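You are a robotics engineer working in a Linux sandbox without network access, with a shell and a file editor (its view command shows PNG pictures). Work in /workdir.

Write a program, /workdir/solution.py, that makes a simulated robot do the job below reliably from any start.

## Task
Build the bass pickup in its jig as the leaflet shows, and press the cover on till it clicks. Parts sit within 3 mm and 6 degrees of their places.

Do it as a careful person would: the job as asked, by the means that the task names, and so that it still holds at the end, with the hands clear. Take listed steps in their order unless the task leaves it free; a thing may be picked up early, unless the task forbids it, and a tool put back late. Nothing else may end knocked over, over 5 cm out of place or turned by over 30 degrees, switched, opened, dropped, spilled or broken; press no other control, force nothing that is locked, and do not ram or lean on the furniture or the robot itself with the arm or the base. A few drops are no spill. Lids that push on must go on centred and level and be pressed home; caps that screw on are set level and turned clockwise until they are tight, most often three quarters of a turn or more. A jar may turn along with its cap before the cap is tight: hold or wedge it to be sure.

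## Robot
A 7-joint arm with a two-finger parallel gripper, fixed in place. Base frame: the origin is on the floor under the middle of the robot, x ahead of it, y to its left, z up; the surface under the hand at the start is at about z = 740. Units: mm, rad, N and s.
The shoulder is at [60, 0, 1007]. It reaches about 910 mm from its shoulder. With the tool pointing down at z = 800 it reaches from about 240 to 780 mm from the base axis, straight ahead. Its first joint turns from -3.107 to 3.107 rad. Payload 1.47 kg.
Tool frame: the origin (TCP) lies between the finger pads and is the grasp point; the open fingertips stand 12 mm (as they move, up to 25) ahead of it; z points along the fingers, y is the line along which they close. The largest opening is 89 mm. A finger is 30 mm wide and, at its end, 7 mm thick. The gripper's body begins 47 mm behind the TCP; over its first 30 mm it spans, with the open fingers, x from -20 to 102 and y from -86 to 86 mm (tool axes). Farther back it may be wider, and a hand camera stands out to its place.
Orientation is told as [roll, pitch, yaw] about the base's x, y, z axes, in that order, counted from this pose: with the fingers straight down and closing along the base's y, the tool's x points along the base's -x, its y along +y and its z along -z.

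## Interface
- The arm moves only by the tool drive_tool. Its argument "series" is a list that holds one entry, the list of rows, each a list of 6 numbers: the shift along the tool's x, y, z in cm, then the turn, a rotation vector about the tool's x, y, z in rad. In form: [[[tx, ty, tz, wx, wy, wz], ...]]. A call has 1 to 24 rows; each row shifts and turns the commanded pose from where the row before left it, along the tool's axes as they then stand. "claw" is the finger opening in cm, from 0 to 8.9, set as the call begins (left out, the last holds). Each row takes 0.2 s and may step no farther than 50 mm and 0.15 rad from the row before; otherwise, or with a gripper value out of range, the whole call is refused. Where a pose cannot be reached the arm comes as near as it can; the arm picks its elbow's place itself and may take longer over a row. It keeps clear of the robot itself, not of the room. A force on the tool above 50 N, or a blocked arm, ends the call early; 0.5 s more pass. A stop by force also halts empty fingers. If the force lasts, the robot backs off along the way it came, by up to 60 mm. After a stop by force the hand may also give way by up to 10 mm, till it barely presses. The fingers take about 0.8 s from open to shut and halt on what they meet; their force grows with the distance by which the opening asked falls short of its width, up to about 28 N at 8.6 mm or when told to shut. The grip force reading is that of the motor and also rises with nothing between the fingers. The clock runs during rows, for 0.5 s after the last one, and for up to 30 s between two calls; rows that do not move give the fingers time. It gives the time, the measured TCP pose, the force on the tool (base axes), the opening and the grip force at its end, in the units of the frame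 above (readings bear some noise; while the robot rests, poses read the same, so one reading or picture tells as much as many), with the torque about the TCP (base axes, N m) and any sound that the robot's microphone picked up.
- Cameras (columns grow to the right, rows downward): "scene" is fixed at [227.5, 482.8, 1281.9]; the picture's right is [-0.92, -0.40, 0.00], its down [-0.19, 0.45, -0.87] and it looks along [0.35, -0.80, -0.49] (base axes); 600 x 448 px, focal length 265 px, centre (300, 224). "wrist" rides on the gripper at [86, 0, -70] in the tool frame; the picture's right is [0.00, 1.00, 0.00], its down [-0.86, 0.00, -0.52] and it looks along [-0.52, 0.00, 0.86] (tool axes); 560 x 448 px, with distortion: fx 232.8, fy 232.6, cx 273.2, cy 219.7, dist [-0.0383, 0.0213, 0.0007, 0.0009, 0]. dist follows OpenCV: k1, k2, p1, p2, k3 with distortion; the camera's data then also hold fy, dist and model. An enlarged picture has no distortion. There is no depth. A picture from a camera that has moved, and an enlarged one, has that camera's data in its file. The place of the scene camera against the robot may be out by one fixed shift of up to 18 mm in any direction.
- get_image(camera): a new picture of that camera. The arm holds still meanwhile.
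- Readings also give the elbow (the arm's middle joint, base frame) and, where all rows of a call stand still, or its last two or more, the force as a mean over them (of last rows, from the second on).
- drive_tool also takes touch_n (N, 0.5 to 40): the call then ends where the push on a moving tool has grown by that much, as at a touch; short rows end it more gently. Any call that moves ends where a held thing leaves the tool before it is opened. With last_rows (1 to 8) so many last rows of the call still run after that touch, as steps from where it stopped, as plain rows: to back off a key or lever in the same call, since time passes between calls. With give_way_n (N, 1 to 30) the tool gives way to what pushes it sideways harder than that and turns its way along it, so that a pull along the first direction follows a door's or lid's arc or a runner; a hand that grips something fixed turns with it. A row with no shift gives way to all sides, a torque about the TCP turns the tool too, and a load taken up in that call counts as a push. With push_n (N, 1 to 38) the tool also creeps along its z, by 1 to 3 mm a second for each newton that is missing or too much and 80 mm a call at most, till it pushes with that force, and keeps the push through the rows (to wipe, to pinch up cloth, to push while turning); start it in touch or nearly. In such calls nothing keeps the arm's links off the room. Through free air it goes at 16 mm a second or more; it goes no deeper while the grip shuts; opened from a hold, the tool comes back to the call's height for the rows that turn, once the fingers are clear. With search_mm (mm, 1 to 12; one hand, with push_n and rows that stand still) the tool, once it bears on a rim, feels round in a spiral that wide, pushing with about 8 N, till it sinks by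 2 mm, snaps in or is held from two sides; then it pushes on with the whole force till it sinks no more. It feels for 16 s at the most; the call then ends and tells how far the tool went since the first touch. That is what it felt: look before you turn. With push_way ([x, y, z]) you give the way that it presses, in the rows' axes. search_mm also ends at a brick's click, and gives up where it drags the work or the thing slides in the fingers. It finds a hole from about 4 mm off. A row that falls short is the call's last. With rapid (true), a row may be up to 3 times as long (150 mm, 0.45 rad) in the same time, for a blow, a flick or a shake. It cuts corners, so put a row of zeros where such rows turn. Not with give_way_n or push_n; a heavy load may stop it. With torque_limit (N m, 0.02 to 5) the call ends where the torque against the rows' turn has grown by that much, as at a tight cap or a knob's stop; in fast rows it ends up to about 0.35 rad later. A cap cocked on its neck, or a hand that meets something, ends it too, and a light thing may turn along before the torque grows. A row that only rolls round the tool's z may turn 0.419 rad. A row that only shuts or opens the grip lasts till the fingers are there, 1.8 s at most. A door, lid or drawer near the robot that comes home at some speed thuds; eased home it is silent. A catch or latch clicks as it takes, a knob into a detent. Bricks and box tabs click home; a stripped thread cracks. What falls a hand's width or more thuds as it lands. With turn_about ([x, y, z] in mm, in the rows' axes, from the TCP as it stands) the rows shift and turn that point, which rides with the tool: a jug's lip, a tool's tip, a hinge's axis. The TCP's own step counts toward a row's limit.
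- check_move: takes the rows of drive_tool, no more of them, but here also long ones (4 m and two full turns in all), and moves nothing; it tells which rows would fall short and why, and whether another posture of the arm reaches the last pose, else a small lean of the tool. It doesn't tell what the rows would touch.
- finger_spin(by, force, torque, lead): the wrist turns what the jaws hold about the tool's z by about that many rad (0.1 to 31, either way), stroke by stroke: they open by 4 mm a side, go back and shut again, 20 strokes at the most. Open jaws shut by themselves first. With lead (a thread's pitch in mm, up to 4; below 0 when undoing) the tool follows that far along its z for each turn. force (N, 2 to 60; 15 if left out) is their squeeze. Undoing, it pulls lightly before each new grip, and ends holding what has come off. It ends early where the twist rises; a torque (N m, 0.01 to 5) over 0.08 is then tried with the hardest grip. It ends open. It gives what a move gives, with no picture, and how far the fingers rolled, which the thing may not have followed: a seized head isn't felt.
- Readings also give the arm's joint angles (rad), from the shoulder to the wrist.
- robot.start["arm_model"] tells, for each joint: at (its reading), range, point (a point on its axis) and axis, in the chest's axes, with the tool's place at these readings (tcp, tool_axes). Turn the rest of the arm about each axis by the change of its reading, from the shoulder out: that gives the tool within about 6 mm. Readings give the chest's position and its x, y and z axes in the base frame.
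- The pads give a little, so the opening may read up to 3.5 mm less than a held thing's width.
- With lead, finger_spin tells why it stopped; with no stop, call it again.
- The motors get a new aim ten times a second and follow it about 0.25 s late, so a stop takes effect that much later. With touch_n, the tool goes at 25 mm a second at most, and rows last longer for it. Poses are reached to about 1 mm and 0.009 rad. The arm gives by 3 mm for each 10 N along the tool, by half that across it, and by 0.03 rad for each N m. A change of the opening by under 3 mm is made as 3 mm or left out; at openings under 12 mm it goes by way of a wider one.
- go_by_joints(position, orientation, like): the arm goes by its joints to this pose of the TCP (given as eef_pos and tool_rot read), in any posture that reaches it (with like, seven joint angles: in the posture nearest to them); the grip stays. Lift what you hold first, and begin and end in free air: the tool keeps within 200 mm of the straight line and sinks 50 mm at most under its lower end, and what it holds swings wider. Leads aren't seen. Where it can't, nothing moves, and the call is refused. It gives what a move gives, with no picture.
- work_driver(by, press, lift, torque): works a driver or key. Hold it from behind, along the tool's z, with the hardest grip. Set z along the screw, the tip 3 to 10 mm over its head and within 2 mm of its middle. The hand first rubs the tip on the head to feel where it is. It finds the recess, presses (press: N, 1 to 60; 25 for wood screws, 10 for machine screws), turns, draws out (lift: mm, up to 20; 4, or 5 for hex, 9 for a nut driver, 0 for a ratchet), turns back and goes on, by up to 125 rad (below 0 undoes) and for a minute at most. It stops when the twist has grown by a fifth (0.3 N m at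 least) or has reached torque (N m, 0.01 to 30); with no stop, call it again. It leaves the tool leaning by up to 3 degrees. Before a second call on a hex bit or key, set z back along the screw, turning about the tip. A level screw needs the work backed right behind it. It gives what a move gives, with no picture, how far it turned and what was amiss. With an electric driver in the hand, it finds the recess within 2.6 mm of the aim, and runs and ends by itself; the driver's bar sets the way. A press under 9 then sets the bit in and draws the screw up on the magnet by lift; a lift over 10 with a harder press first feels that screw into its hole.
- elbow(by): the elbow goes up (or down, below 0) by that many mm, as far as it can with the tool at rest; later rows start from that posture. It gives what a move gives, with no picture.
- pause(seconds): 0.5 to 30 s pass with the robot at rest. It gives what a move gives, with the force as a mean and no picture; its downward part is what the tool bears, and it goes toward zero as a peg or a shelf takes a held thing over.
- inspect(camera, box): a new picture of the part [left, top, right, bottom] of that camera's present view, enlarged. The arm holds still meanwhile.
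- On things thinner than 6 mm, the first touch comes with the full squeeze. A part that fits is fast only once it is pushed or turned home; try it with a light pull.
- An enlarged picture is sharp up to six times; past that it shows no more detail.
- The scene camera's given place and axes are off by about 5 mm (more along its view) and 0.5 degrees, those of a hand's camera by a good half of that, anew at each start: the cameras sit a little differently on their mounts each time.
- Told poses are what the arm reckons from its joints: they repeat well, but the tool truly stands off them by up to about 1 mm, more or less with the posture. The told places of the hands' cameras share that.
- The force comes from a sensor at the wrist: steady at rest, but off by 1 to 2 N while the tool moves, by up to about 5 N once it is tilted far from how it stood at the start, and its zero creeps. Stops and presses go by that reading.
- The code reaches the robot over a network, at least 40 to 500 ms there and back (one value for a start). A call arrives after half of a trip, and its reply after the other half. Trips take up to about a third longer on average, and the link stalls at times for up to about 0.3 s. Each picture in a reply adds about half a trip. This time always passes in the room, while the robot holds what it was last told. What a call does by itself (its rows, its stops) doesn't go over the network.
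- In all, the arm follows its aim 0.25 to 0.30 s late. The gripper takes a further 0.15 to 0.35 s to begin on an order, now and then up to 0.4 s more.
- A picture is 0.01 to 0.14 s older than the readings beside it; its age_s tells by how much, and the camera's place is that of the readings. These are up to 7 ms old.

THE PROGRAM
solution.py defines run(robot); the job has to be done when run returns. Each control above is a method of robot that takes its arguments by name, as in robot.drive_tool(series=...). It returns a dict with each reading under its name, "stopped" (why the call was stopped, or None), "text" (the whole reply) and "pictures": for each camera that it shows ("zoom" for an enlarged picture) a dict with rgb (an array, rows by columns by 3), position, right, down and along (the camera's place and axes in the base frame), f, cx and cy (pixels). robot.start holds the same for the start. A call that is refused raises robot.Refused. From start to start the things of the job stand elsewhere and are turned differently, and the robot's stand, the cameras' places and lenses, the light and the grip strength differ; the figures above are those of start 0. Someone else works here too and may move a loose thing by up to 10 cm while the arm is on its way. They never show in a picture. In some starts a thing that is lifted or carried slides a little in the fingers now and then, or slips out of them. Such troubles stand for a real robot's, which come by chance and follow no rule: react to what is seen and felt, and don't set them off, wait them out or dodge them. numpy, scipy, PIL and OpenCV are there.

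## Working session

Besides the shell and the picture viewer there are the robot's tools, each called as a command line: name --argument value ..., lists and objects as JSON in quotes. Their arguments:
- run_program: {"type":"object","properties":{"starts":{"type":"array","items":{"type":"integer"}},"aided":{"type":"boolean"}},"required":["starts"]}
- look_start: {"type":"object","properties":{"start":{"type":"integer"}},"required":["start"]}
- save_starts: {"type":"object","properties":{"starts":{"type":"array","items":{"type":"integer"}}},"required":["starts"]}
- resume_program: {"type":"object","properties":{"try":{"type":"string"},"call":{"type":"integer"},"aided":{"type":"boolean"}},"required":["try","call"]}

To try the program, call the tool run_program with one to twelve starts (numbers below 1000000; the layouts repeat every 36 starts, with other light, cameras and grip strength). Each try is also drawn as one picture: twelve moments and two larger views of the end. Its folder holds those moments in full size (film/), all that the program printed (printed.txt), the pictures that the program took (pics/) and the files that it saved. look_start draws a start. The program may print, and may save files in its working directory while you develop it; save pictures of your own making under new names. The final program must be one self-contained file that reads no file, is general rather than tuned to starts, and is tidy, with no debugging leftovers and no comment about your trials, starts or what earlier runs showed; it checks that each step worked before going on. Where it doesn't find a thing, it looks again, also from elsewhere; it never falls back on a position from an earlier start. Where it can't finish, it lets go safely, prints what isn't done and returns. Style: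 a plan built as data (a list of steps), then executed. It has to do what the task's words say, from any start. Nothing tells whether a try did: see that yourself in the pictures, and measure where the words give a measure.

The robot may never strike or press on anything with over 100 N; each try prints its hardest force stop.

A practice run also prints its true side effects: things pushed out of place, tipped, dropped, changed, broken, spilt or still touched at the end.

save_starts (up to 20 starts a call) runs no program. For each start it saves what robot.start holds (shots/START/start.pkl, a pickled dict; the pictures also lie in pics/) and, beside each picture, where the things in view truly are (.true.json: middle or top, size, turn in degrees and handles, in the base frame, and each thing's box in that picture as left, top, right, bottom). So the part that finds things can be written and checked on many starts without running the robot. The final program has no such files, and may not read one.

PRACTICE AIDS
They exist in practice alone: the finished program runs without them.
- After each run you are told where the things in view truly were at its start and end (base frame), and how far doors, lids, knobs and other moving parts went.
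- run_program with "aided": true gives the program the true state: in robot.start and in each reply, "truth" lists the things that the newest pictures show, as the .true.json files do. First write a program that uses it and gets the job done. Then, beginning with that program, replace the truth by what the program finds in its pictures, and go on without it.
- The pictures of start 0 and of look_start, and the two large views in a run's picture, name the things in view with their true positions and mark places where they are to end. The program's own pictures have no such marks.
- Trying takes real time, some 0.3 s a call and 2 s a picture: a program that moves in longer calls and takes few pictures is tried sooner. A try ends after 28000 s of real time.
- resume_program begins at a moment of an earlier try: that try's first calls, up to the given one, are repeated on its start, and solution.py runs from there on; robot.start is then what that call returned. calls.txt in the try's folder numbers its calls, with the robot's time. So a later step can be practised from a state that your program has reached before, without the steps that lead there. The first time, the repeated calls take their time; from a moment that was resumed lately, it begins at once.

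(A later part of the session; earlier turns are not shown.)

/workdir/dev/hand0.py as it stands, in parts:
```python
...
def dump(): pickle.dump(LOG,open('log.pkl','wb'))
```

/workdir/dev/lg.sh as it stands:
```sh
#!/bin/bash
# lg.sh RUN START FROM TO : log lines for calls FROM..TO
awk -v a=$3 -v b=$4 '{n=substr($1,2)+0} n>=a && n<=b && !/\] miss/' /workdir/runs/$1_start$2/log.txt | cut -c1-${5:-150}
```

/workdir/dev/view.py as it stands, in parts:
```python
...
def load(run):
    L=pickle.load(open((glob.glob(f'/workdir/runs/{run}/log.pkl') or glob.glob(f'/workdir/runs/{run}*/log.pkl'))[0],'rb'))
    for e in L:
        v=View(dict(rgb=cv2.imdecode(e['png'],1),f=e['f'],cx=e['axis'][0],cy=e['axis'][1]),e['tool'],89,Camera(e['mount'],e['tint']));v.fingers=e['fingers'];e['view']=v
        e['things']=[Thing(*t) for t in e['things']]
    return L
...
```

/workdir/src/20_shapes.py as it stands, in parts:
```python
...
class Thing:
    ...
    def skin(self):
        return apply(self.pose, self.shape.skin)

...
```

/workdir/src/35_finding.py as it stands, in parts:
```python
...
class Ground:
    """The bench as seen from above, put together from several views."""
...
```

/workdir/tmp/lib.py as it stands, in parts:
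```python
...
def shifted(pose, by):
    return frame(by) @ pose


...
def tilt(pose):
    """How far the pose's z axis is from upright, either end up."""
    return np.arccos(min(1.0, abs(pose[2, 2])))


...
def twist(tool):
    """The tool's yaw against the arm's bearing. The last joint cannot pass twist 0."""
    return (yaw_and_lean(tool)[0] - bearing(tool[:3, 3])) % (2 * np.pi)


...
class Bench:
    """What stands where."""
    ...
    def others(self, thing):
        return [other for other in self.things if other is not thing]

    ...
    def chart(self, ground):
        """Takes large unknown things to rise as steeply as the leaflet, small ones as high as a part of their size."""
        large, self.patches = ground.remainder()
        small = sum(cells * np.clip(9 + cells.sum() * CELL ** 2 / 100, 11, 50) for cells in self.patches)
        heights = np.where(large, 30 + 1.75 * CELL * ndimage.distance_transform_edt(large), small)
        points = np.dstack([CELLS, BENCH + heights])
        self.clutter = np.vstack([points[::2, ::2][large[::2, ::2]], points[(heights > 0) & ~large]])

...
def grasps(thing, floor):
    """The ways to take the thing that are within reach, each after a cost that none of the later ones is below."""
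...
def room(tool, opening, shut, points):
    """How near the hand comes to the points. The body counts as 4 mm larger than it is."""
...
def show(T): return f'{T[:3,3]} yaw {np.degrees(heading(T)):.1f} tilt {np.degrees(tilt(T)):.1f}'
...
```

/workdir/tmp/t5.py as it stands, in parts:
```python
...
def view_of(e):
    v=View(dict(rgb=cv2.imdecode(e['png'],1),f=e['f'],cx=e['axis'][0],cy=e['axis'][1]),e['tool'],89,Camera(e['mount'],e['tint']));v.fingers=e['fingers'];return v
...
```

```bash
cd /workdir && dev/lg.sh 030 234 555 645 200 | grep -v "unw" | cut -c1-250 | tail -32; cat dev/surveys.py | head -40
```

```text
[568 p192] look pole [ 393.6 -118.8  740. ] yaw -2.0 tilt 0.0 0.93 moved [1.1 0.8 0. ]
[570 p192] down cost 0.0 lean 0 twist 1.6 open 20 floor False [ 0.8 -0.5  0.7] [-0.2 -0.1  0.5]
[571 p192] grip 9.6 [-0.3 -0.   0.6]
[574 p193] hover pole 0.84 slid [ 0.2 -0.2  0.2] [ 4.1 18.1 -0.1]
[576 p193] touch [ 0.1 -0.   4.8] fall 5.2 [-0.4 -0.3  0.9]
[583 p194] placed pole 0.92 [-0.8  0.2  1. ] [0.8 0.2 1. ]
[585 p194] press 0.0 [-0.5  0.1  1.4] [0.6 0.2]
[588 p195] look pole [613.2 120.1 740. ] yaw 14.7 tilt 0.0 0.94 moved [ 0.4  0.5 -0. ]
[590 p195] down cost 0.0 lean 0 twist 1.6 open 20 floor False [ 0.2 -0.2  0.5] [-0.3  0.1  0.7]
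[591 p195] grip 9.2 [-0.2  0.1  0.7]
[594 p196] hover pole 0.86 slid [ 0.2 -0.2 -0.2] [ 5.8 14.5 -0.1]
[596 p196] touch [0.  0.1 5.5] fall 5.7 [-0.3  0.   0.7]
[600 p197] placed pole 0.93 [ 0.1  0.  -0. ] [0.1 0.1 0. ]
[602 p197] press 0.4 [-0.4  0.1  0.7] [ 0.3 -0.2]
[605 p198] look pole [657.7  89.7 744.8] yaw 7.8 tilt 90.0 0.89 moved [-0. -0.  0.]
[607 p198] down cost 4.0 lean 0 twist 1.2 open 20 floor True [0.7 0.3 0.2] [-0.5  0.   1. ]
[608 p198] grip 9.2 [-0.4  0.   0.7]
[611 p199] hover pole 0.75 slid [-0.5 -0.2  0.1] [  1.4 -12.1  -0. ]
[613 p199] park pole [ 375.5 -150.4  744.9] yaw -23.6 tilt 90.0 [-0.7  0.1 -0. ] [-0.4 -0.2  0.6]
[617 p200] look pole [ 375.8 -150.8  744.8] yaw 66.4 tilt 90.0 0.89 moved [ 0.3 -0.4 -0.2]
[619 p200] down cost 4.0 lean 0 twist 1.6 open 20 floor True [0.4 0.1 0.4] [-0.1  0.   1.1]
[620 p200] grip 9.2 [-0.6  0.   1. ]
[623 p201] hover pole 0.78 slid [ 0.2 -0.3 -0.3] [ -3.  -19.1   0. ]
[625 p201] park pole [ 375.5 -150.4  744.7] yaw -23.6 tilt 90.0 [ 0.6 -0.3  0.2] [-0.5  0.4  0.9]
[629 p202] look pole [ 376.5 -150.8  744.8] yaw -114.1 tilt 90.0 0.89 moved [ 1.  -0.4  0. ]
[631 p202] down cost 4.0 lean 0 twist 1.6 open 20 floor True [-0.5 -0.1  0.2] [-0.5  0.1  0.8]
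[632 p202] grip 9.2 [-0.7  0.1  0.7]
[635 p203] hover pole 0.76 slid [-0.4 -0.2  0.1] [ 0.6 -7.2  0. ]
[637 p203] park pole [ 375.5 -150.4  744.7] yaw 156.4 tilt 90.0 [-0.2 -0.3  0.1] [-0.4  0.1  0.2]
[641 p204] look pole [ 374.9 -150.8  744.8] yaw 67.1 tilt 90.0 0.9 moved [-0.5 -0.4  0. ]
[643 p204] down cost 4.0 lean 0 twist 1.6 open 20 floor True [ 0.4 -0.2  0.5] [-0.4  0.2  1. ]
[644 p204] grip 9.2 [-0.7  0.3  1.1]
import sys; sys.path.insert(0,'/workdir')
from dev.tools import *
from dev.view import load
def surveys(name):
    """yields (index, views, placed things incl. jig)"""
    L=load(name); more=pickle.load(open(f'/workdir/runs/{name}/more.pkl','rb'))
    i=0; placed=[]
    while i<len(L):
        if L[i]['tag']=='overview':
            views=[e['view'] for e in L[i:i+16]]
            cam=Camera(more['mount']); 
            for v in views: v.camera=cam
            cam.bench_tint=np.median([v.tint()[::8,::8] for v in views],(0,1,2))
            nxt=next((e for e in L[i+16:] if e['known']),None)
            if nxt: placed=[Thing(*k) for k in nxt['known'] if k[2]]
            yield i,views,[Thing('jig',more['jig']),*placed]
            i+=16
        else: i+=1
```

```bash
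cd /workdir && cat > tmp/t9.py <<'EOF'
import sys,time; sys.path.insert(0,'/workdir')
from tmp.t5 import *
L=pickle.load(open('/workdir/runs/030_start234/log.pkl','rb'))
def bench_at(L,i):
    e=L[i]; j=max(k for k in range(i) if L[k]['tag']=='overview')
    views=[view_of(x) for x in L[j-15:j+1]]
    for v in views: v.camera.mount=e['mount']; v.camera.bench_tint=e['tint']
    b=Bench(None); th=Thing(*e['things'][0]); b.things=[Thing(*t) for t in e['known']]+[th]; b.jig=next(t for t in b.things if t.kind=='jig')
    g=Ground(views,b.things); b.chart(g); return b,th
if __name__=='__main__':
    b,th=bench_at(L,264); pickle.dump((b.clutter,[(t.kind,t.pose,t.placed) for t in b.things]),open('tmp/b234.pkl','wb'))
    fixed=np.vstack([b.clutter,*(o.skin() for o in b.others(th))])
    for base,g in grasps(th,740):
        if tilt(g.tool)>1: print(round(base,1),round(g.cost,1),show(g.tool),'twist',round(twist(g.tool),1),'room',room(shifted(g.tool,-1.5*g.way),g.opening,g.width,b.clutter),[(o.kind,round(room(shifted(g.tool,-1.5*g.way),g.opening,g.width,o.skin()),1)) for o in b.others(th) if room(shifted(g.tool,-1.5*g.way),g.opening,g.width,o.skin())<5])
    im=np.zeros((800,1100,3),np.uint8)
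    for p in b.clutter: cv2.circle(im,(int(550-p[1]),int(1000-p[0])),2,(0,int(min(255,60+(p[2]-740))),255),-1)
    for t in b.things:
        for p in t.skin(): cv2.circle(im,(int(550-p[1]),int(1000-p[0])),1,(255,255,255),-1)
    cv2.imwrite('tmp/a.png',im)
EOF
python3 tmp/t9.py
```

```text
0.0 3.0 [ 389.04 -121.73  764.22] yaw -114.1 tilt 64.7 twist 1.5 room 8.0 [('stand', np.float64(-7.4))]
0.0 3.5 [ 389.04 -121.73  764.22] yaw -114.1 tilt 64.7 twist 1.5 room 8.0 [('stand', np.float64(-7.4))]
0.0 3.3 [ 372.11 -159.49  764.2 ] yaw 65.9 tilt 64.8 twist 4.8 room 1.266289385375738 []
0.0 3.8 [ 372.11 -159.49  764.2 ] yaw 65.9 tilt 64.8 twist 4.8 room 1.266289385375738 []
```

View /workdir/tmp/a.png

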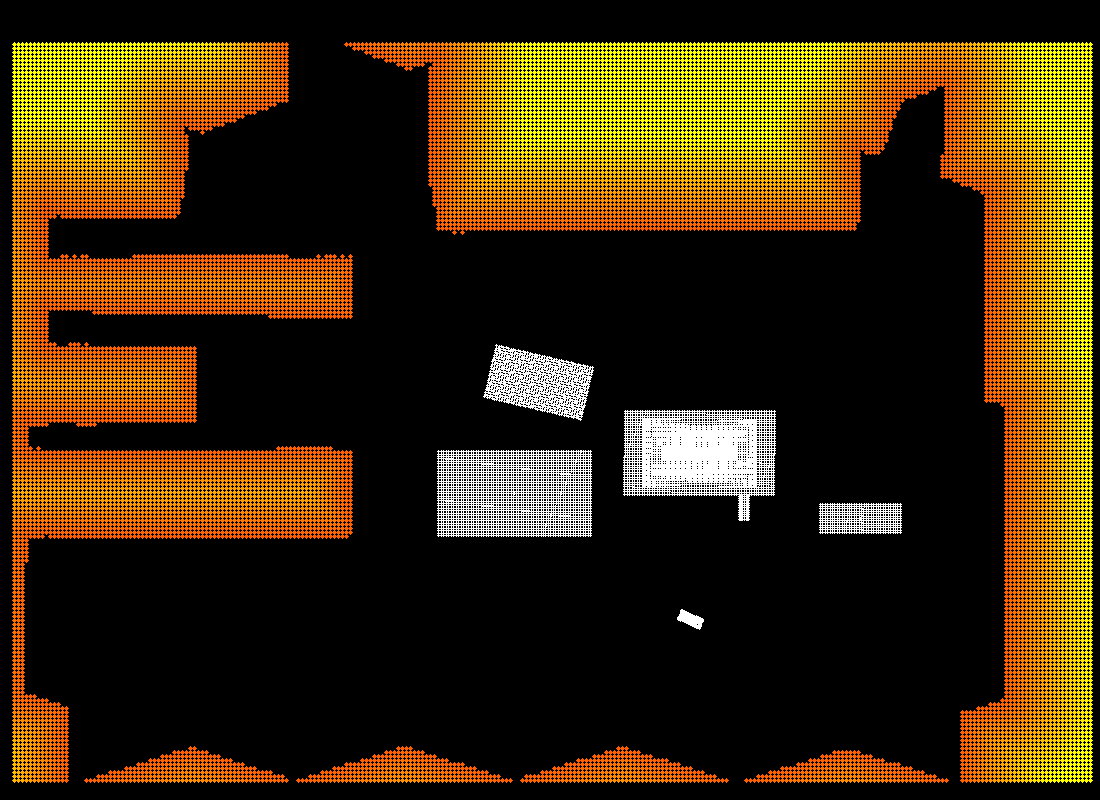

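```bash
cd /workdir; ls; wc -l src/*.py; cat src/60_grasps.py
```

```text
__pycache__
dev
layouts.py
mont.py
old
pics
runs
shots
solution.py
src
start0
tmp
   94 src/10_frames.py
  262 src/20_shapes.py
  216 src/30_vision.py
  219 src/35_finding.py
  146 src/40_hand.py
   53 src/50_calibration.py
  125 src/55_survey.py
  195 src/60_grasps.py
  185 src/70_work.py
  120 src/80_plan.py
 1615 total


# ---------------------------------------------------------------- choosing a grasp

@dataclass
class Handling:
    depth: float        # how far the fingertips reach down the part's sides
    spare: float        # how much wider than the part the fingers open
    offset: float       # how far off its middle ...
    pitch: float        # ... and how slanted it may be held when it goes into its seat
    hover: float        # height over the seat for the last look
    play: float         # how much too high it may feel in its seat
    touches: tuple      # where along the seated part the fingertips feel its height ...
    opening: float      # ... and with what opening


HANDLING = {
    "plate": Handling(10.0, 6.8, 6, 0.25, 12, 1.2, (-12, 12), 20),
    "magnet": Handling(5.0, 10, 19, 0.3, 12, 0.9, (-18, 18), 0),
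    "coil": Handling(7.0, 10, 23, 0.3, 16, 2.0, (-25, 25), 0),
    "pole": Handling(9.5, 10, 3.5, 0.16, 25, 2.2, (8,), 0),
    "cover": Handling(12.0, 10, 25, 0.3, 28, 2.4, (0,), 38),
}
STEEP = 1.13            # the slant at which a part is taken that has to be stood up or turned over


@dataclass
class Grasp:
    tool: np.ndarray
    way: np.ndarray     # the direction in which the tool comes in
    opening: float
    width: float
    bite: float         # how far the fingertips get down the thing's sides
    to_floor: bool      # they go on until they touch what the thing lies on
    direct: bool = False    # the part can go straight into its seat
    cost: float = 0.0


def squeezed(thing, tool):
    """The thing's pose in the tool frame, once the pads have centred and squared it."""
    hold = inverse(tool) @ thing.pose @ frame(thing.shape.middle)
    axes, closing = hold[:3, :3], np.array([0.0, 1.0, 0.0])
    if thing.shape.round and abs(axes[1, 2]) < 0.7:
        along = unit(axes[:, 2] * (1, 0, 1))
        axes = np.column_stack([np.cross(closing, along), closing, along])
    across = axes[:, np.abs(axes[1]).argmax()]
    axes = frame(turn=turn_between(across * np.sign(across[1]), closing))[:3, :3] @ axes
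    namings = [axes * flip for flip in thing.shape.flips]
    hold[:3, :3] = max(namings, key=lambda a: np.diag(a) @ (-0.1, 0.1, -1) - 0.1 * a[1, 0])
    hold[1, 3] = 0
    return hold @ frame(-thing.shape.middle)


def fit_for_seat(kind, hold):
    """Whether a part held like this can go straight into its seat. The plate is held lengthwise, all else across."""
    handling, size = HANDLING[kind], SHAPES[kind].size
    across = int(kind != "plate")
    tips = apply(inverse(hold), (0, 0, fingertip(size[across])))
    return (abs(hold[1, across]) > 0.95 and -hold[2, 2] > np.cos(handling.pitch)
            and abs(tips[1 - across]) < handling.offset and size[2] - tips[2] < handling.depth + 3)


def handles(thing):
    """What the fingers may take of the thing: the pose of its middle and its size.
    An upright plate is taken by all four pins, or else by a pair of them."""
    if thing.kind != "plate" or thing.pose[2, 2] < 0.5:
        return [thing.attitude()]
    height, level = PIN_TOP - COLLAR_TOP, (PIN_TOP + COLLAR_TOP) / 2
    return [(thing.pose @ frame((x, 0, level)), np.array([length + PIN_WIDTH, width + PIN_WIDTH, height]))
            for x, length, width in ((0, 2 * PIN, 0), (-PIN, 0, 2 * ROW), (PIN, 0, 2 * ROW))]


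def settings(thing, length, width, height):
    """Ways to set the fingers on a handle of that size: cost, offset along it, depth, pitch and roll."""
    shape, usual = thing.shape, HANDLING[thing.kind].depth
    if width > 80:
        return [(5 * abs(pitch), 0.0, usual - ROW * abs(pitch), pitch, 0.0) for pitch in span(0.21, 0.07)]
    lying = shape.round and height < shape.size[2]
    overturned = not shape.reversible and thing.pose[2, 2] < -0.5
    found = []
    if (lying or overturned) and length > width:
        found.append((0.0, length / 2 - min(18, 0.3 * length), height if lying else 16, STEEP, 0.0))
    offsets = span(12, 3) if length < 15 else span(length / 2 + 3, 6)
    depths = (usual, 0.6 * usual) if usual > 6 and thing.kind != "plate" else (usual,)
    rolls = span(0.35 if height > 12 and not shape.round else 0.0, 0.07)
    for offset, depth, pitch, roll in itertools.product(offsets, depths, span(0.35, 0.07), rolls):
        cost = abs(offset) / np.clip(length / 2, 5, 20) + 5 * abs(pitch) + 10 * abs(roll) + 2 * (depth < usual)
        found.append((cost + lying + 3 * overturned, offset, depth + abs(roll) * width / 2, pitch, roll))
    return found


def grip_choices(thing):
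    """Each handle from each side, as a pose with y across it and its size, with each setting, the cheapest first."""
    choices = []
    for middle, size in handles(thing):
        for spin in np.arange(0, 2 * np.pi, np.pi / (12 if thing.shape.round and size[2] > size[0] else 2)):
            seen = size if abs(np.cos(spin)) > 0.5 else size[[1, 0, 2]]
            if 6 < seen[1] < 83:
                choices += [(middle @ frame(turn=spin * UP), seen, setting) for setting in settings(thing, *seen)]
    return sorted(choices, key=lambda choice: choice[2][0])


def grasps(thing, floor):
    """The ways to take the thing that are within reach, each after a cost that none of the later ones is below."""
    for handle, (length, width, height), (base, offset, depth, pitch, roll) in grip_choices(thing):
        side = np.sign(pitch) * (length > 15)       # slanted fingers take a long thing with their lower corner
        lead = 9 * side * (pitch < STEEP)
        tool = (handle @ frame((offset + lead, 0, height / 2 - depth), (roll, pitch, 0))
                @ FINGERS_DOWN @ frame((15 * side, 0, -fingertip(width))))
        above = shifted(tool, (TRAVEL - tool[2, 3]) * UP)
        if not in_reach(tool) or not in_reach(above) or lowest(body_boxes(tool)) < BENCH + 3:
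            continue
        for spare in (HANDLING[thing.kind].spare, 5):
            opening = width + spare
            tips = apply(tool, [(x, y * (opening / 2 + 7), fingertip(width)) for x, y in grid((-15, 15), (-1, 1))])
            too_deep = floor - tips[:, 2].min()
            bite = depth - max(0, too_deep) - abs(roll) * width / 2
            if bite > 3.2:
                raised = shifted(tool, max(0, too_deep) * UP)
                grasp = Grasp(raised, -handle[:3, 2], opening, width, bite, too_deep > -0.5)
                grasp.direct = abs(roll) < 0.2 and fit_for_seat(thing.kind, squeezed(thing, raised))
                grasp.cost = (base + 0.1 * abs(twist(tool) - np.pi / 2) + 0.5 * (spare == 5) + 3 * (not grasp.direct)
                              + max(0, min(5, height) - bite))
                yield base, grasp


def room(tool, opening, shut, points):
    """How near the hand comes to the points. The body counts as 4 mm larger than it is."""
    distances = []
    for boxes, margin in ((finger_boxes(tool, opening, shut), 0), (body_boxes(tool), 4)):
        ends = corners(boxes)
        near = points[((points > ends.min(0) - 12) & (points < ends.max(0) + 12)).all(1)]
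        distances.append(box_distance(near, boxes).min() - margin if len(near) else 8.0)
    return min(distances)


def bears_on(other, thing):
    """Whether the other thing would be upset when the thing is lifted."""
    middle, size = thing.attitude()
    if other.shape.round:
        over = (middle, -size / 2 - 1.5, size / 2 + (1.5, 1.5, 30))
    else:
        over = (middle, size / 2 * (-1, -1, 1) + (1, 1, -1.5), size / 2 + (-1, -1, 30))
    return other.centre[2] > thing.centre[2] + 1 and box_distance(other.skin(), [over]).min() < 0


def alike(a, b):
    move = inverse(a) @ b
    return np.linalg.norm(move[:3, 3]) < 4 and np.linalg.norm(turn_of(move)) < 0.06


def choose_grasp(bench, thing, keep=(), failed=()):
    """The best grasp, and the parts that have to be moved away before it."""
    others = bench.others(thing)
    movable = [other for other in others if other.kind in HANDLING and not other.placed and other not in keep]
    fixed = np.vstack([bench.clutter, *(other.skin() for other in others if other not in movable)])
    fixed = fixed[np.linalg.norm(fixed - thing.centre, axis=1) < 130 + 2 * (fixed[:, 2] - BENCH)]
    skins = {other: other.skin() for other in movable if np.linalg.norm(other.centre - thing.centre) < 160}
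    on_it = {other for other in skins if bears_on(other, thing)}
    low = thing.skin()[:, 2].min()
    floor = max(low, on_top(thing.centre[None, :2], boxes_of(others), low + 3.5)[0, 2])
    best, least = None, np.inf
    for base, grasp in grasps(thing, floor):
        if base + 4 * len(on_it) >= least:
            break
        hand = shifted(grasp.tool, -1.5 * grasp.way), grasp.opening, grasp.width
        if grasp.cost >= least or (free := room(*hand, fixed)) < 0.7:
            continue
        rooms = {other: room(*hand, skin) for other, skin in skins.items()}
        in_way = on_it | {other for other in rooms if rooms[other] < 1.2}
        free = min([free, *(rooms[other] for other in rooms if other not in in_way)])
        failures = sum(alike(grasp.tool, tool) for tool in failed)
        cost = grasp.cost + 4 * len(in_way) + 0.4 * max(0, 5 - free) + 2 * failures
        if cost < least:
            best, least = (grasp, [other for other in skins if other in in_way]), cost
    if best is None:
        raise Trouble(f"there is no room to take the {thing.kind}")
    return best


def choose_parking(bench, thing, hold, width):
    """A pose on a free spot in which the held thing can be let go:
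    upright if that can be, else tipped so that it falls upright, else on the side that it lay on."""
    points = np.vstack([bench.clutter, *(other.skin() for other in bench.others(thing))])
    as_it_lay = Thing(thing.kind, FINGERS_DOWN @ hold)
    as_it_lay = (inverse(as_it_lay.attitude()[0]) @ as_it_lay.pose)[:3, :3]
    ways = [*turns((0, -0.75, 0.75)), *turns(pitches=(-0.95, 0.95))[:2 * (not thing.shape.reversible)], as_it_lay]
    for axes, spot, turn in itertools.product(ways, bench.free_spots(thing), (0.5, 0.75, 1, 1.5, 0)):
        pose = resting(thing.shape, [spot], turns(yaws=(bearing(spot) + turn * np.pi,)) @ axes)[0]
        pose = shifted(pose, max(0, BENCH - lowest(finger_boxes(pose @ inverse(hold), width + 10))) * UP)
        tool = pose @ inverse(hold)
        if (tool[2, 2] < -0.45 and in_reach(tool) and lowest(body_boxes(tool)) > BENCH + 3
                and room(tool, width + 10, width, points) > 6):
            return pose
    raise Trouble(f"there is no room to put the {thing.kind} down")
```

```bash
cd /workdir; cat src/70_work.py; cat src/80_plan.py; cat tmp/t9.py
```

```text
# ---------------------------------------------------------------- moving parts

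class Worker:
    """Takes parts, carries them and sets them down."""

    def __init__(self, robot):
        self.hand = Hand(robot)
        self.bench = Bench(self.hand)
        self.held = None        # the thing in the fingers ...
        self.hold = None        # ... its pose in the tool frame ...
        self.width = None       # ... and its width between the pads
        self.failed = []        # tool poses of grasps that came to nothing

    @contextmanager
    def trying(self, grasp):
        """Remembers the grasp as one to avoid, unless all goes well."""
        self.failed.append(grasp.tool)
        yield
        self.failed.pop()

    def check_grip(self, leeway=2.5):
        kind = self.held.kind
        if self.hand.opening < 2:
            self.held = None
            raise Trouble(f"the {kind} is not in the fingers")
        if abs(self.hand.opening - self.width + 0.5) > leeway:
            raise Trouble(f"the {kind} sits wrongly in the fingers")

    def fetch(self, thing, keep=()):
        """Moves away what hinders, checks from close by where the thing is, and takes it."""
        hand, bench = self.hand, self.bench
        grasp, in_way = choose_grasp(bench, thing, keep, self.failed)
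        for looks in range(6):
            with self.trying(grasp):
                hand.travel(shifted(grasp.tool, 45 * UP), claw=grasp.opening / 10, within=8)
            self.look_at(thing)
            grasp, in_way = choose_grasp(bench, thing, keep, self.failed)
            if in_way:
                self.fetch(in_way[0], (*keep, thing))
                self.park()
            elif looks or np.linalg.norm(turn_of(inverse(hand.pose) @ grasp.tool)) < 0.4:
                with self.trying(grasp):
                    self.take(thing, grasp)
                return grasp
        raise Trouble(f"the {thing.kind} is hemmed in")

    def look_at(self, thing):
        """Corrects the thing's pose by a close look: from where the hand is, and from other sides if in doubt."""
        boxes = boxes_of(self.bench.others(thing))
        for side in (None, *SIDES):
            view = self.hand.look(thing.skin(), 14) if side is None else self.bench.look_down(thing.skin(), side, 14)
            pose, share = locate(thing, view, boxes)
            share = share and max(share, agreement(Thing(thing.kind, pose), [view], boxes))
            note("look", view, [Thing(thing.kind, pose)], share, self.bench.others(thing))
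            say("look", thing.kind, show(pose), round(share, 2), "moved", (pose - thing.pose)[:3, 3])
            if share > LIKELY - 0.1 * thing.shape.round:
                thing.pose = pose
                return
            if share < 0.35:
                break
        raise Trouble(f"the {thing.kind} is not where it was")

    def take(self, thing, grasp):
        hand, place = self.hand, grasp.tool[:3, 3]
        hand.go(shifted(grasp.tool, 45 * UP), shifted(grasp.tool, -20 * grasp.way), claw=grasp.opening / 10)
        for _ in range(2):
            hand.touch(place + 4 * grasp.to_floor * grasp.way - hand.place)
            say("down", f"cost {grasp.cost:.1f} lean {np.degrees(tilt(grasp.tool)):.0f} twist {twist(grasp.tool):.1f} open {grasp.opening:.0f} floor {grasp.to_floor}", hand.place - grasp.tool[:3, 3], hand.force)
            if (short := (place - hand.place) @ grasp.way) < 1.2:
                break
        if short > max(2, min(grasp.bite - 4, 4)):
            raise Trouble(f"the fingers do not get down beside the {thing.kind}")
        hand.grip(0)
        self.held, self.hold, self.width = thing, squeezed(thing, hand.pose), grasp.width
        say("grip", hand.opening, hand.force)
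        self.check_grip(max(2.5, 0.12 * grasp.width))       # a wide thing squares itself only once it is lifted
        hand.shift(-25 * grasp.way)
        self.check_grip()

    def clear_height(self, aim):
        """How high the TCP has to pass on its way to the aim. What is carried low cannot fall far."""
        top = max(BENCH + SHAPES["pole"].size[2], corners(boxes_of(self.bench.others(self.held)))[:, 2].max())
        hangs = []
        for tool in (self.hand.pose, aim):
            load = Thing(self.held.kind, tool @ self.hold)
            hangs.append(tool[2, 3] - lowest(body_boxes(tool) + finger_boxes(tool, self.width) + load.boxes()))
        if aim[:3, 2] @ self.hand.pose[:3, 2] < 0.85 or tilt(aim) > 0.5:
            hangs.append(np.linalg.norm(apply(self.hold, self.held.shape.skin), axis=1).max())
        return top + max(hangs) + 14

    def carry(self, goal):
        aim = goal @ inverse(self.hold)
        self.hand.cross(aim, self.clear_height(aim), stride=25)
        self.check_grip()

    def hover(self, goal, height):
        """Carries the held thing to that height over the goal and sees how it sits in the fingers."""
        hand, thing = self.hand, self.held
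        self.carry(shifted(goal, height * UP))
        thing.pose = hand.pose @ self.hold
        view = hand.look(thing.skin(), 12)
        slack = (3, 0.3, 0.7, 0.01, 0.03, 0.01)
        pose, share = fit(thing.shape, thing.pose, [view], slack, 1.5, axes=hand.pose)
        if share < PLAIN:
            pads = hand.pose @ frame((0, 0, 20))
            slid = variations(thing.pose, pads, x=span(12, 1.2), z=span(7, 1), ry=span(0.36, 0.04))
            fits = best_fits(thing.shape, slid, view, slack, 1.0, view.fingers, hand.pose)
            pose, share = plainer((pose, share), fits[0])
        note("hover", view, [Thing(thing.kind, pose)], share)
        say("hover", thing.kind, round(share, 2), "slid", (inverse(hand.pose) @ pose - self.hold)[:3, 3], turn_of(inverse(thing.pose) @ pose) * 1000)
        if share > 0.5:
            thing.pose, self.hold = pose, inverse(hand.pose) @ pose
        return share > 0.5

    def release(self, spare):
        hand = self.hand
        self.held.pose, self.held = hand.pose @ self.hold, None
        hand.grip(hand.opening + spare)
        if tilt(hand.pose) > 0.6:
            hand.shift(-20 * hand.pose[:3, 2])
        hand.lift(45)

    def park(self):
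        """Sets the held thing down on a free spot."""
        hand, bench, thing = self.hand, self.bench, self.held
        self.hover(choose_parking(bench, thing, self.hold, self.width), 30)
        goal = choose_parking(bench, thing, self.hold, self.width)
        aim = goal @ inverse(self.hold)
        self.carry(shifted(goal, 25 * UP))
        hand.touch(aim[:3, 3] - 5 * UP - hand.place, 2.0)
        if hand.place[2] > aim[2, 3] + 1.5:
            hand.touch(aim[:3, 3] - 5 * UP - hand.place)
        say("park", thing.kind, show(goal), hand.place - aim[:3, 3], hand.force)
        self.check_grip()
        if hand.place[2] > aim[2, 3] + 7:
            bench.clutter = np.vstack([bench.clutter, apply(goal, thing.shape.skin)])
            raise Trouble(f"something lies where the {thing.kind} was to be put down")
        self.release(10)
        thing.pose = Thing(thing.kind, goal).toppled().pose if 0.1 < goal[2, 2] < 0.9 else goal

    def seat(self, goal, ledge):
        """Lowers the held part into its seat, as far as the fingertips get above the ledge (a height).
        Tells whether it was let go there."""
        hand, thing = self.hand, self.held
        handling = HANDLING[thing.kind]
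        for _ in range(3):
            if not self.hover(goal, handling.hover) or not fit_for_seat(thing.kind, self.hold):
                return False
            aim = goal @ inverse(self.hold)
            hand.go(shifted(aim, handling.hover * UP))
            fall = max(0.0, ledge - lowest(finger_boxes(aim, self.width)))
            bottom = aim[:3, 3] + fall * UP
            shallow = fall < 1.5 and thing.kind != "cover"      # a touch alone does not tell its seat from the rim
            hand.touch(bottom - 2 * UP - hand.place)
            say("touch", hand.place - aim[:3, 3], f"fall {fall:.1f}", hand.force)
            self.check_grip()
            if shallow or hand.place[2] > bottom[2] + 2:
                hand.drive([np.zeros(6)] * 2, push_n=8, search_mm=2)
                say("search", hand.place - aim[:3, 3], hand.force, str(hand.reply["stopped"])[16:70])
                self.check_grip()
            if hand.place[2] < bottom[2] + handling.play + 0.6:
                self.release(min(8, handling.spare))
                return True
            hand.lift(aim[2, 3] + handling.hover - hand.place[2])
        raise Trouble(f"the {thing.kind} does not go into its seat")

    def recover(self):
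        """Puts down what is still held and backs off."""
        hand = self.hand
        self.bench.sound, self.bench.upset = False, True
        if self.held:
            try:
                self.check_grip()
                self.park()
            except Trouble:
                self.lower()
        hand.lift(TRAVEL - hand.place[2])

    def lower(self):
        """Sets the held thing down right where it is."""
        if self.held:
            self.hand.touch((BENCH - self.hand.place[2]) * UP)
            self.release(10)


# ---------------------------------------------------------------- the plan

@dataclass
class Fit:
    """A part goes into its seat."""
    name: str
    kind: str
    seat: tuple             # from the middle of the plate's underside
    ledge: float = 0.0      # where the fingertips come to rest if the part has to drop the last bit

    def goal(self, bench):
        return bench.jig.pose @ frame(JIG_FLOOR * UP + self.seat)

    def do(self, worker):
        bench = worker.bench
        if not bench.sound or not bench.loose(self.kind):
            if bench.jig and self.is_done(worker):
                return
            bench.survey(self.kind)
        if not bench.loose(self.kind):
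            raise Trouble(f"no {self.kind} is to be seen")
        goal = self.goal(bench)
        thing = easiest(bench, bench.loose(self.kind), worker.failed)
        for _ in range(5):
            if not (worker.fetch(thing).direct and worker.seat(goal, goal[2, 3] - self.seat[2] + self.ledge)):
                worker.park()
            elif self.is_done(worker):
                bench.things.remove(thing)
                return
            else:
                say("TROUBLE", self.name, "not in its seat")
        raise Trouble(f"the {self.kind} cannot be got into its seat")

    def is_done(self, worker):
        """Looks whether the part is at its seat, and feels whether it is right down, if need be after a push."""
        hand, bench = worker.hand, worker.bench
        goal, shape, handling = self.goal(bench), SHAPES[self.kind], HANDLING[self.kind]
        above = tool_pose(apply(goal, (0, 0, shape.size[2] + 60)), heading(goal))
        hand.travel(above, claw=4.0 if shape.round else 8.0, within=8)
        view = hand.look(apply(goal, shape.skin), 14)
        guesses = variations(goal, goal, x=span(1, 1), y=span(1, 1), z=np.arange(0, 12, 1.0))
        pose, share = best_fits(shape, guesses, view, (0.5, 0.5, 3, *[0.005 if shape.round else 0.05] * 3), 0.8,
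                                boxes_of(thing for thing in bench.things if thing.placed))[0]
        note("placed", view, [Thing(self.kind, pose)], share)
        misses = apply(inverse(goal) @ pose, shape.skin) - shape.skin
        say("placed", self.kind, round(share, 2), misses.mean(0), np.abs(misses).max(0))
        if share < LIKELY - 0.1:
            return False
        for along in handling.touches:
            spot = apply(goal, (along, 0, shape.size[2])), heading(goal), handling.opening
            if not any(-2 < hand.feel(*spot, push) < handling.play for push in (0, 7, 0)):
                return False
        bench.things.append(Thing(self.kind, goal, placed=True))
        return True


@dataclass
class Click:
    """The cover is pressed on until it clicks."""
    name: str

    def do(self, worker):
        cover = next(thing for thing in worker.bench.things if thing.placed and thing.kind == "cover")
        for along, force in ((0, 24), (0, 34), (25, 34), (-25, 34)):
            top = apply(cover.pose, (along, 0, cover.shape.size[2]))
            worker.hand.feel(top, heading(cover.pose), HANDLING["cover"].opening, force)
            if worker.hand.latched:
                return
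        raise Trouble("the cover does not click")


def easiest(bench, things, failed):
    """The thing that takes the least to get at, unless one has fallen onto the jig."""
    things = [thing for thing in things if bench.on_jig(thing)] or things
    efforts = dict.fromkeys(things, np.inf)
    for thing in things if len(things) > 1 else ():
        with suppress(Trouble):
            grasp, in_way = choose_grasp(bench, thing, failed=failed)
            efforts[thing] = grasp.cost + 4 * len(in_way)
        if efforts[thing] < 1:
            break
    return min(things, key=efforts.get)


PLAN = [
    Fit("plate into the jig", "plate", (0, 0, 0)),
    Fit("magnet into the plate's recess", "magnet", (0, 0, RECESS_FLOOR), PLATE_TOP),
    Fit("far coil onto its pins", "coil", (0, -ROW, COLLAR_TOP)),
    Fit("near coil onto its pins", "coil", (0, ROW, COLLAR_TOP), COIL_TOP),
    *(Fit(f"pole {number} into the {coil} coil", "pole", (x, y, PLATE_TOP), COIL_TOP)
      for coil, y in (("far", -ROW), ("near", ROW)) for number, x in enumerate(HOLES, 1)),
    Fit("cover over the coils", "cover", (0, 0, PLATE_TOP)),
    Click("press the cover till it clicks"),
]
TRIES = 8


def carry_out(step, worker):
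    for _ in range(TRIES):
        try:
            step.do(worker)
            return True
        except Trouble as trouble:
            print(f"{step.name}: {trouble}")
            say("TROUBLE", step.name, trouble)
            with suppress(Trouble):
                worker.recover()
    return False


def run(robot):
    worker = Worker(robot)
    left = list(PLAN)
    while left and carry_out(left[0], worker):
        left.pop(0)
    with suppress(Trouble):
        worker.hand.lift(100)
    print("Not done: " + "; ".join(step.name for step in left) if left else "The pickup is built.")
import sys,time; sys.path.insert(0,'/workdir')
from tmp.t5 import *
L=pickle.load(open('/workdir/runs/030_start234/log.pkl','rb'))
def bench_at(L,i):
    e=L[i]; j=max(k for k in range(i) if L[k]['tag']=='overview')
    views=[view_of(x) for x in L[j-15:j+1]]
    for v in views: v.camera.mount=e['mount']; v.camera.bench_tint=e['tint']
    b=Bench(None); th=Thing(*e['things'][0]); b.things=[Thing(*t) for t in e['known']]+[th]; b.jig=next(t for t in b.things if t.kind=='jig')
    g=Ground(views,b.things); b.chart(g); return b,th
if __name__=='__main__':
    b,th=bench_at(L,264); pickle.dump((b.clutter,[(t.kind,t.pose,t.placed) for t in b.things]),open('tmp/b234.pkl','wb'))
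    fixed=np.vstack([b.clutter,*(o.skin() for o in b.others(th))])
    for base,g in grasps(th,740):
        if tilt(g.tool)>1: print(round(base,1),round(g.cost,1),show(g.tool),'twist',round(twist(g.tool),1),'room',room(shifted(g.tool,-1.5*g.way),g.opening,g.width,b.clutter),[(o.kind,round(room(shifted(g.tool,-1.5*g.way),g.opening,g.width,o.skin()),1)) for o in b.others(th) if room(shifted(g.tool,-1.5*g.way),g.opening,g.width,o.skin())<5])
    im=np.zeros((800,1100,3),np.uint8)
    for p in b.clutter: cv2.circle(im,(int(550-p[1]),int(1000-p[0])),2,(0,int(min(255,60+(p[2]-740))),255),-1)
    for t in b.things:
        for p in t.skin(): cv2.circle(im,(int(550-p[1]),int(1000-p[0])),1,(255,255,255),-1)
    cv2.imwrite('tmp/a.png',im)
```

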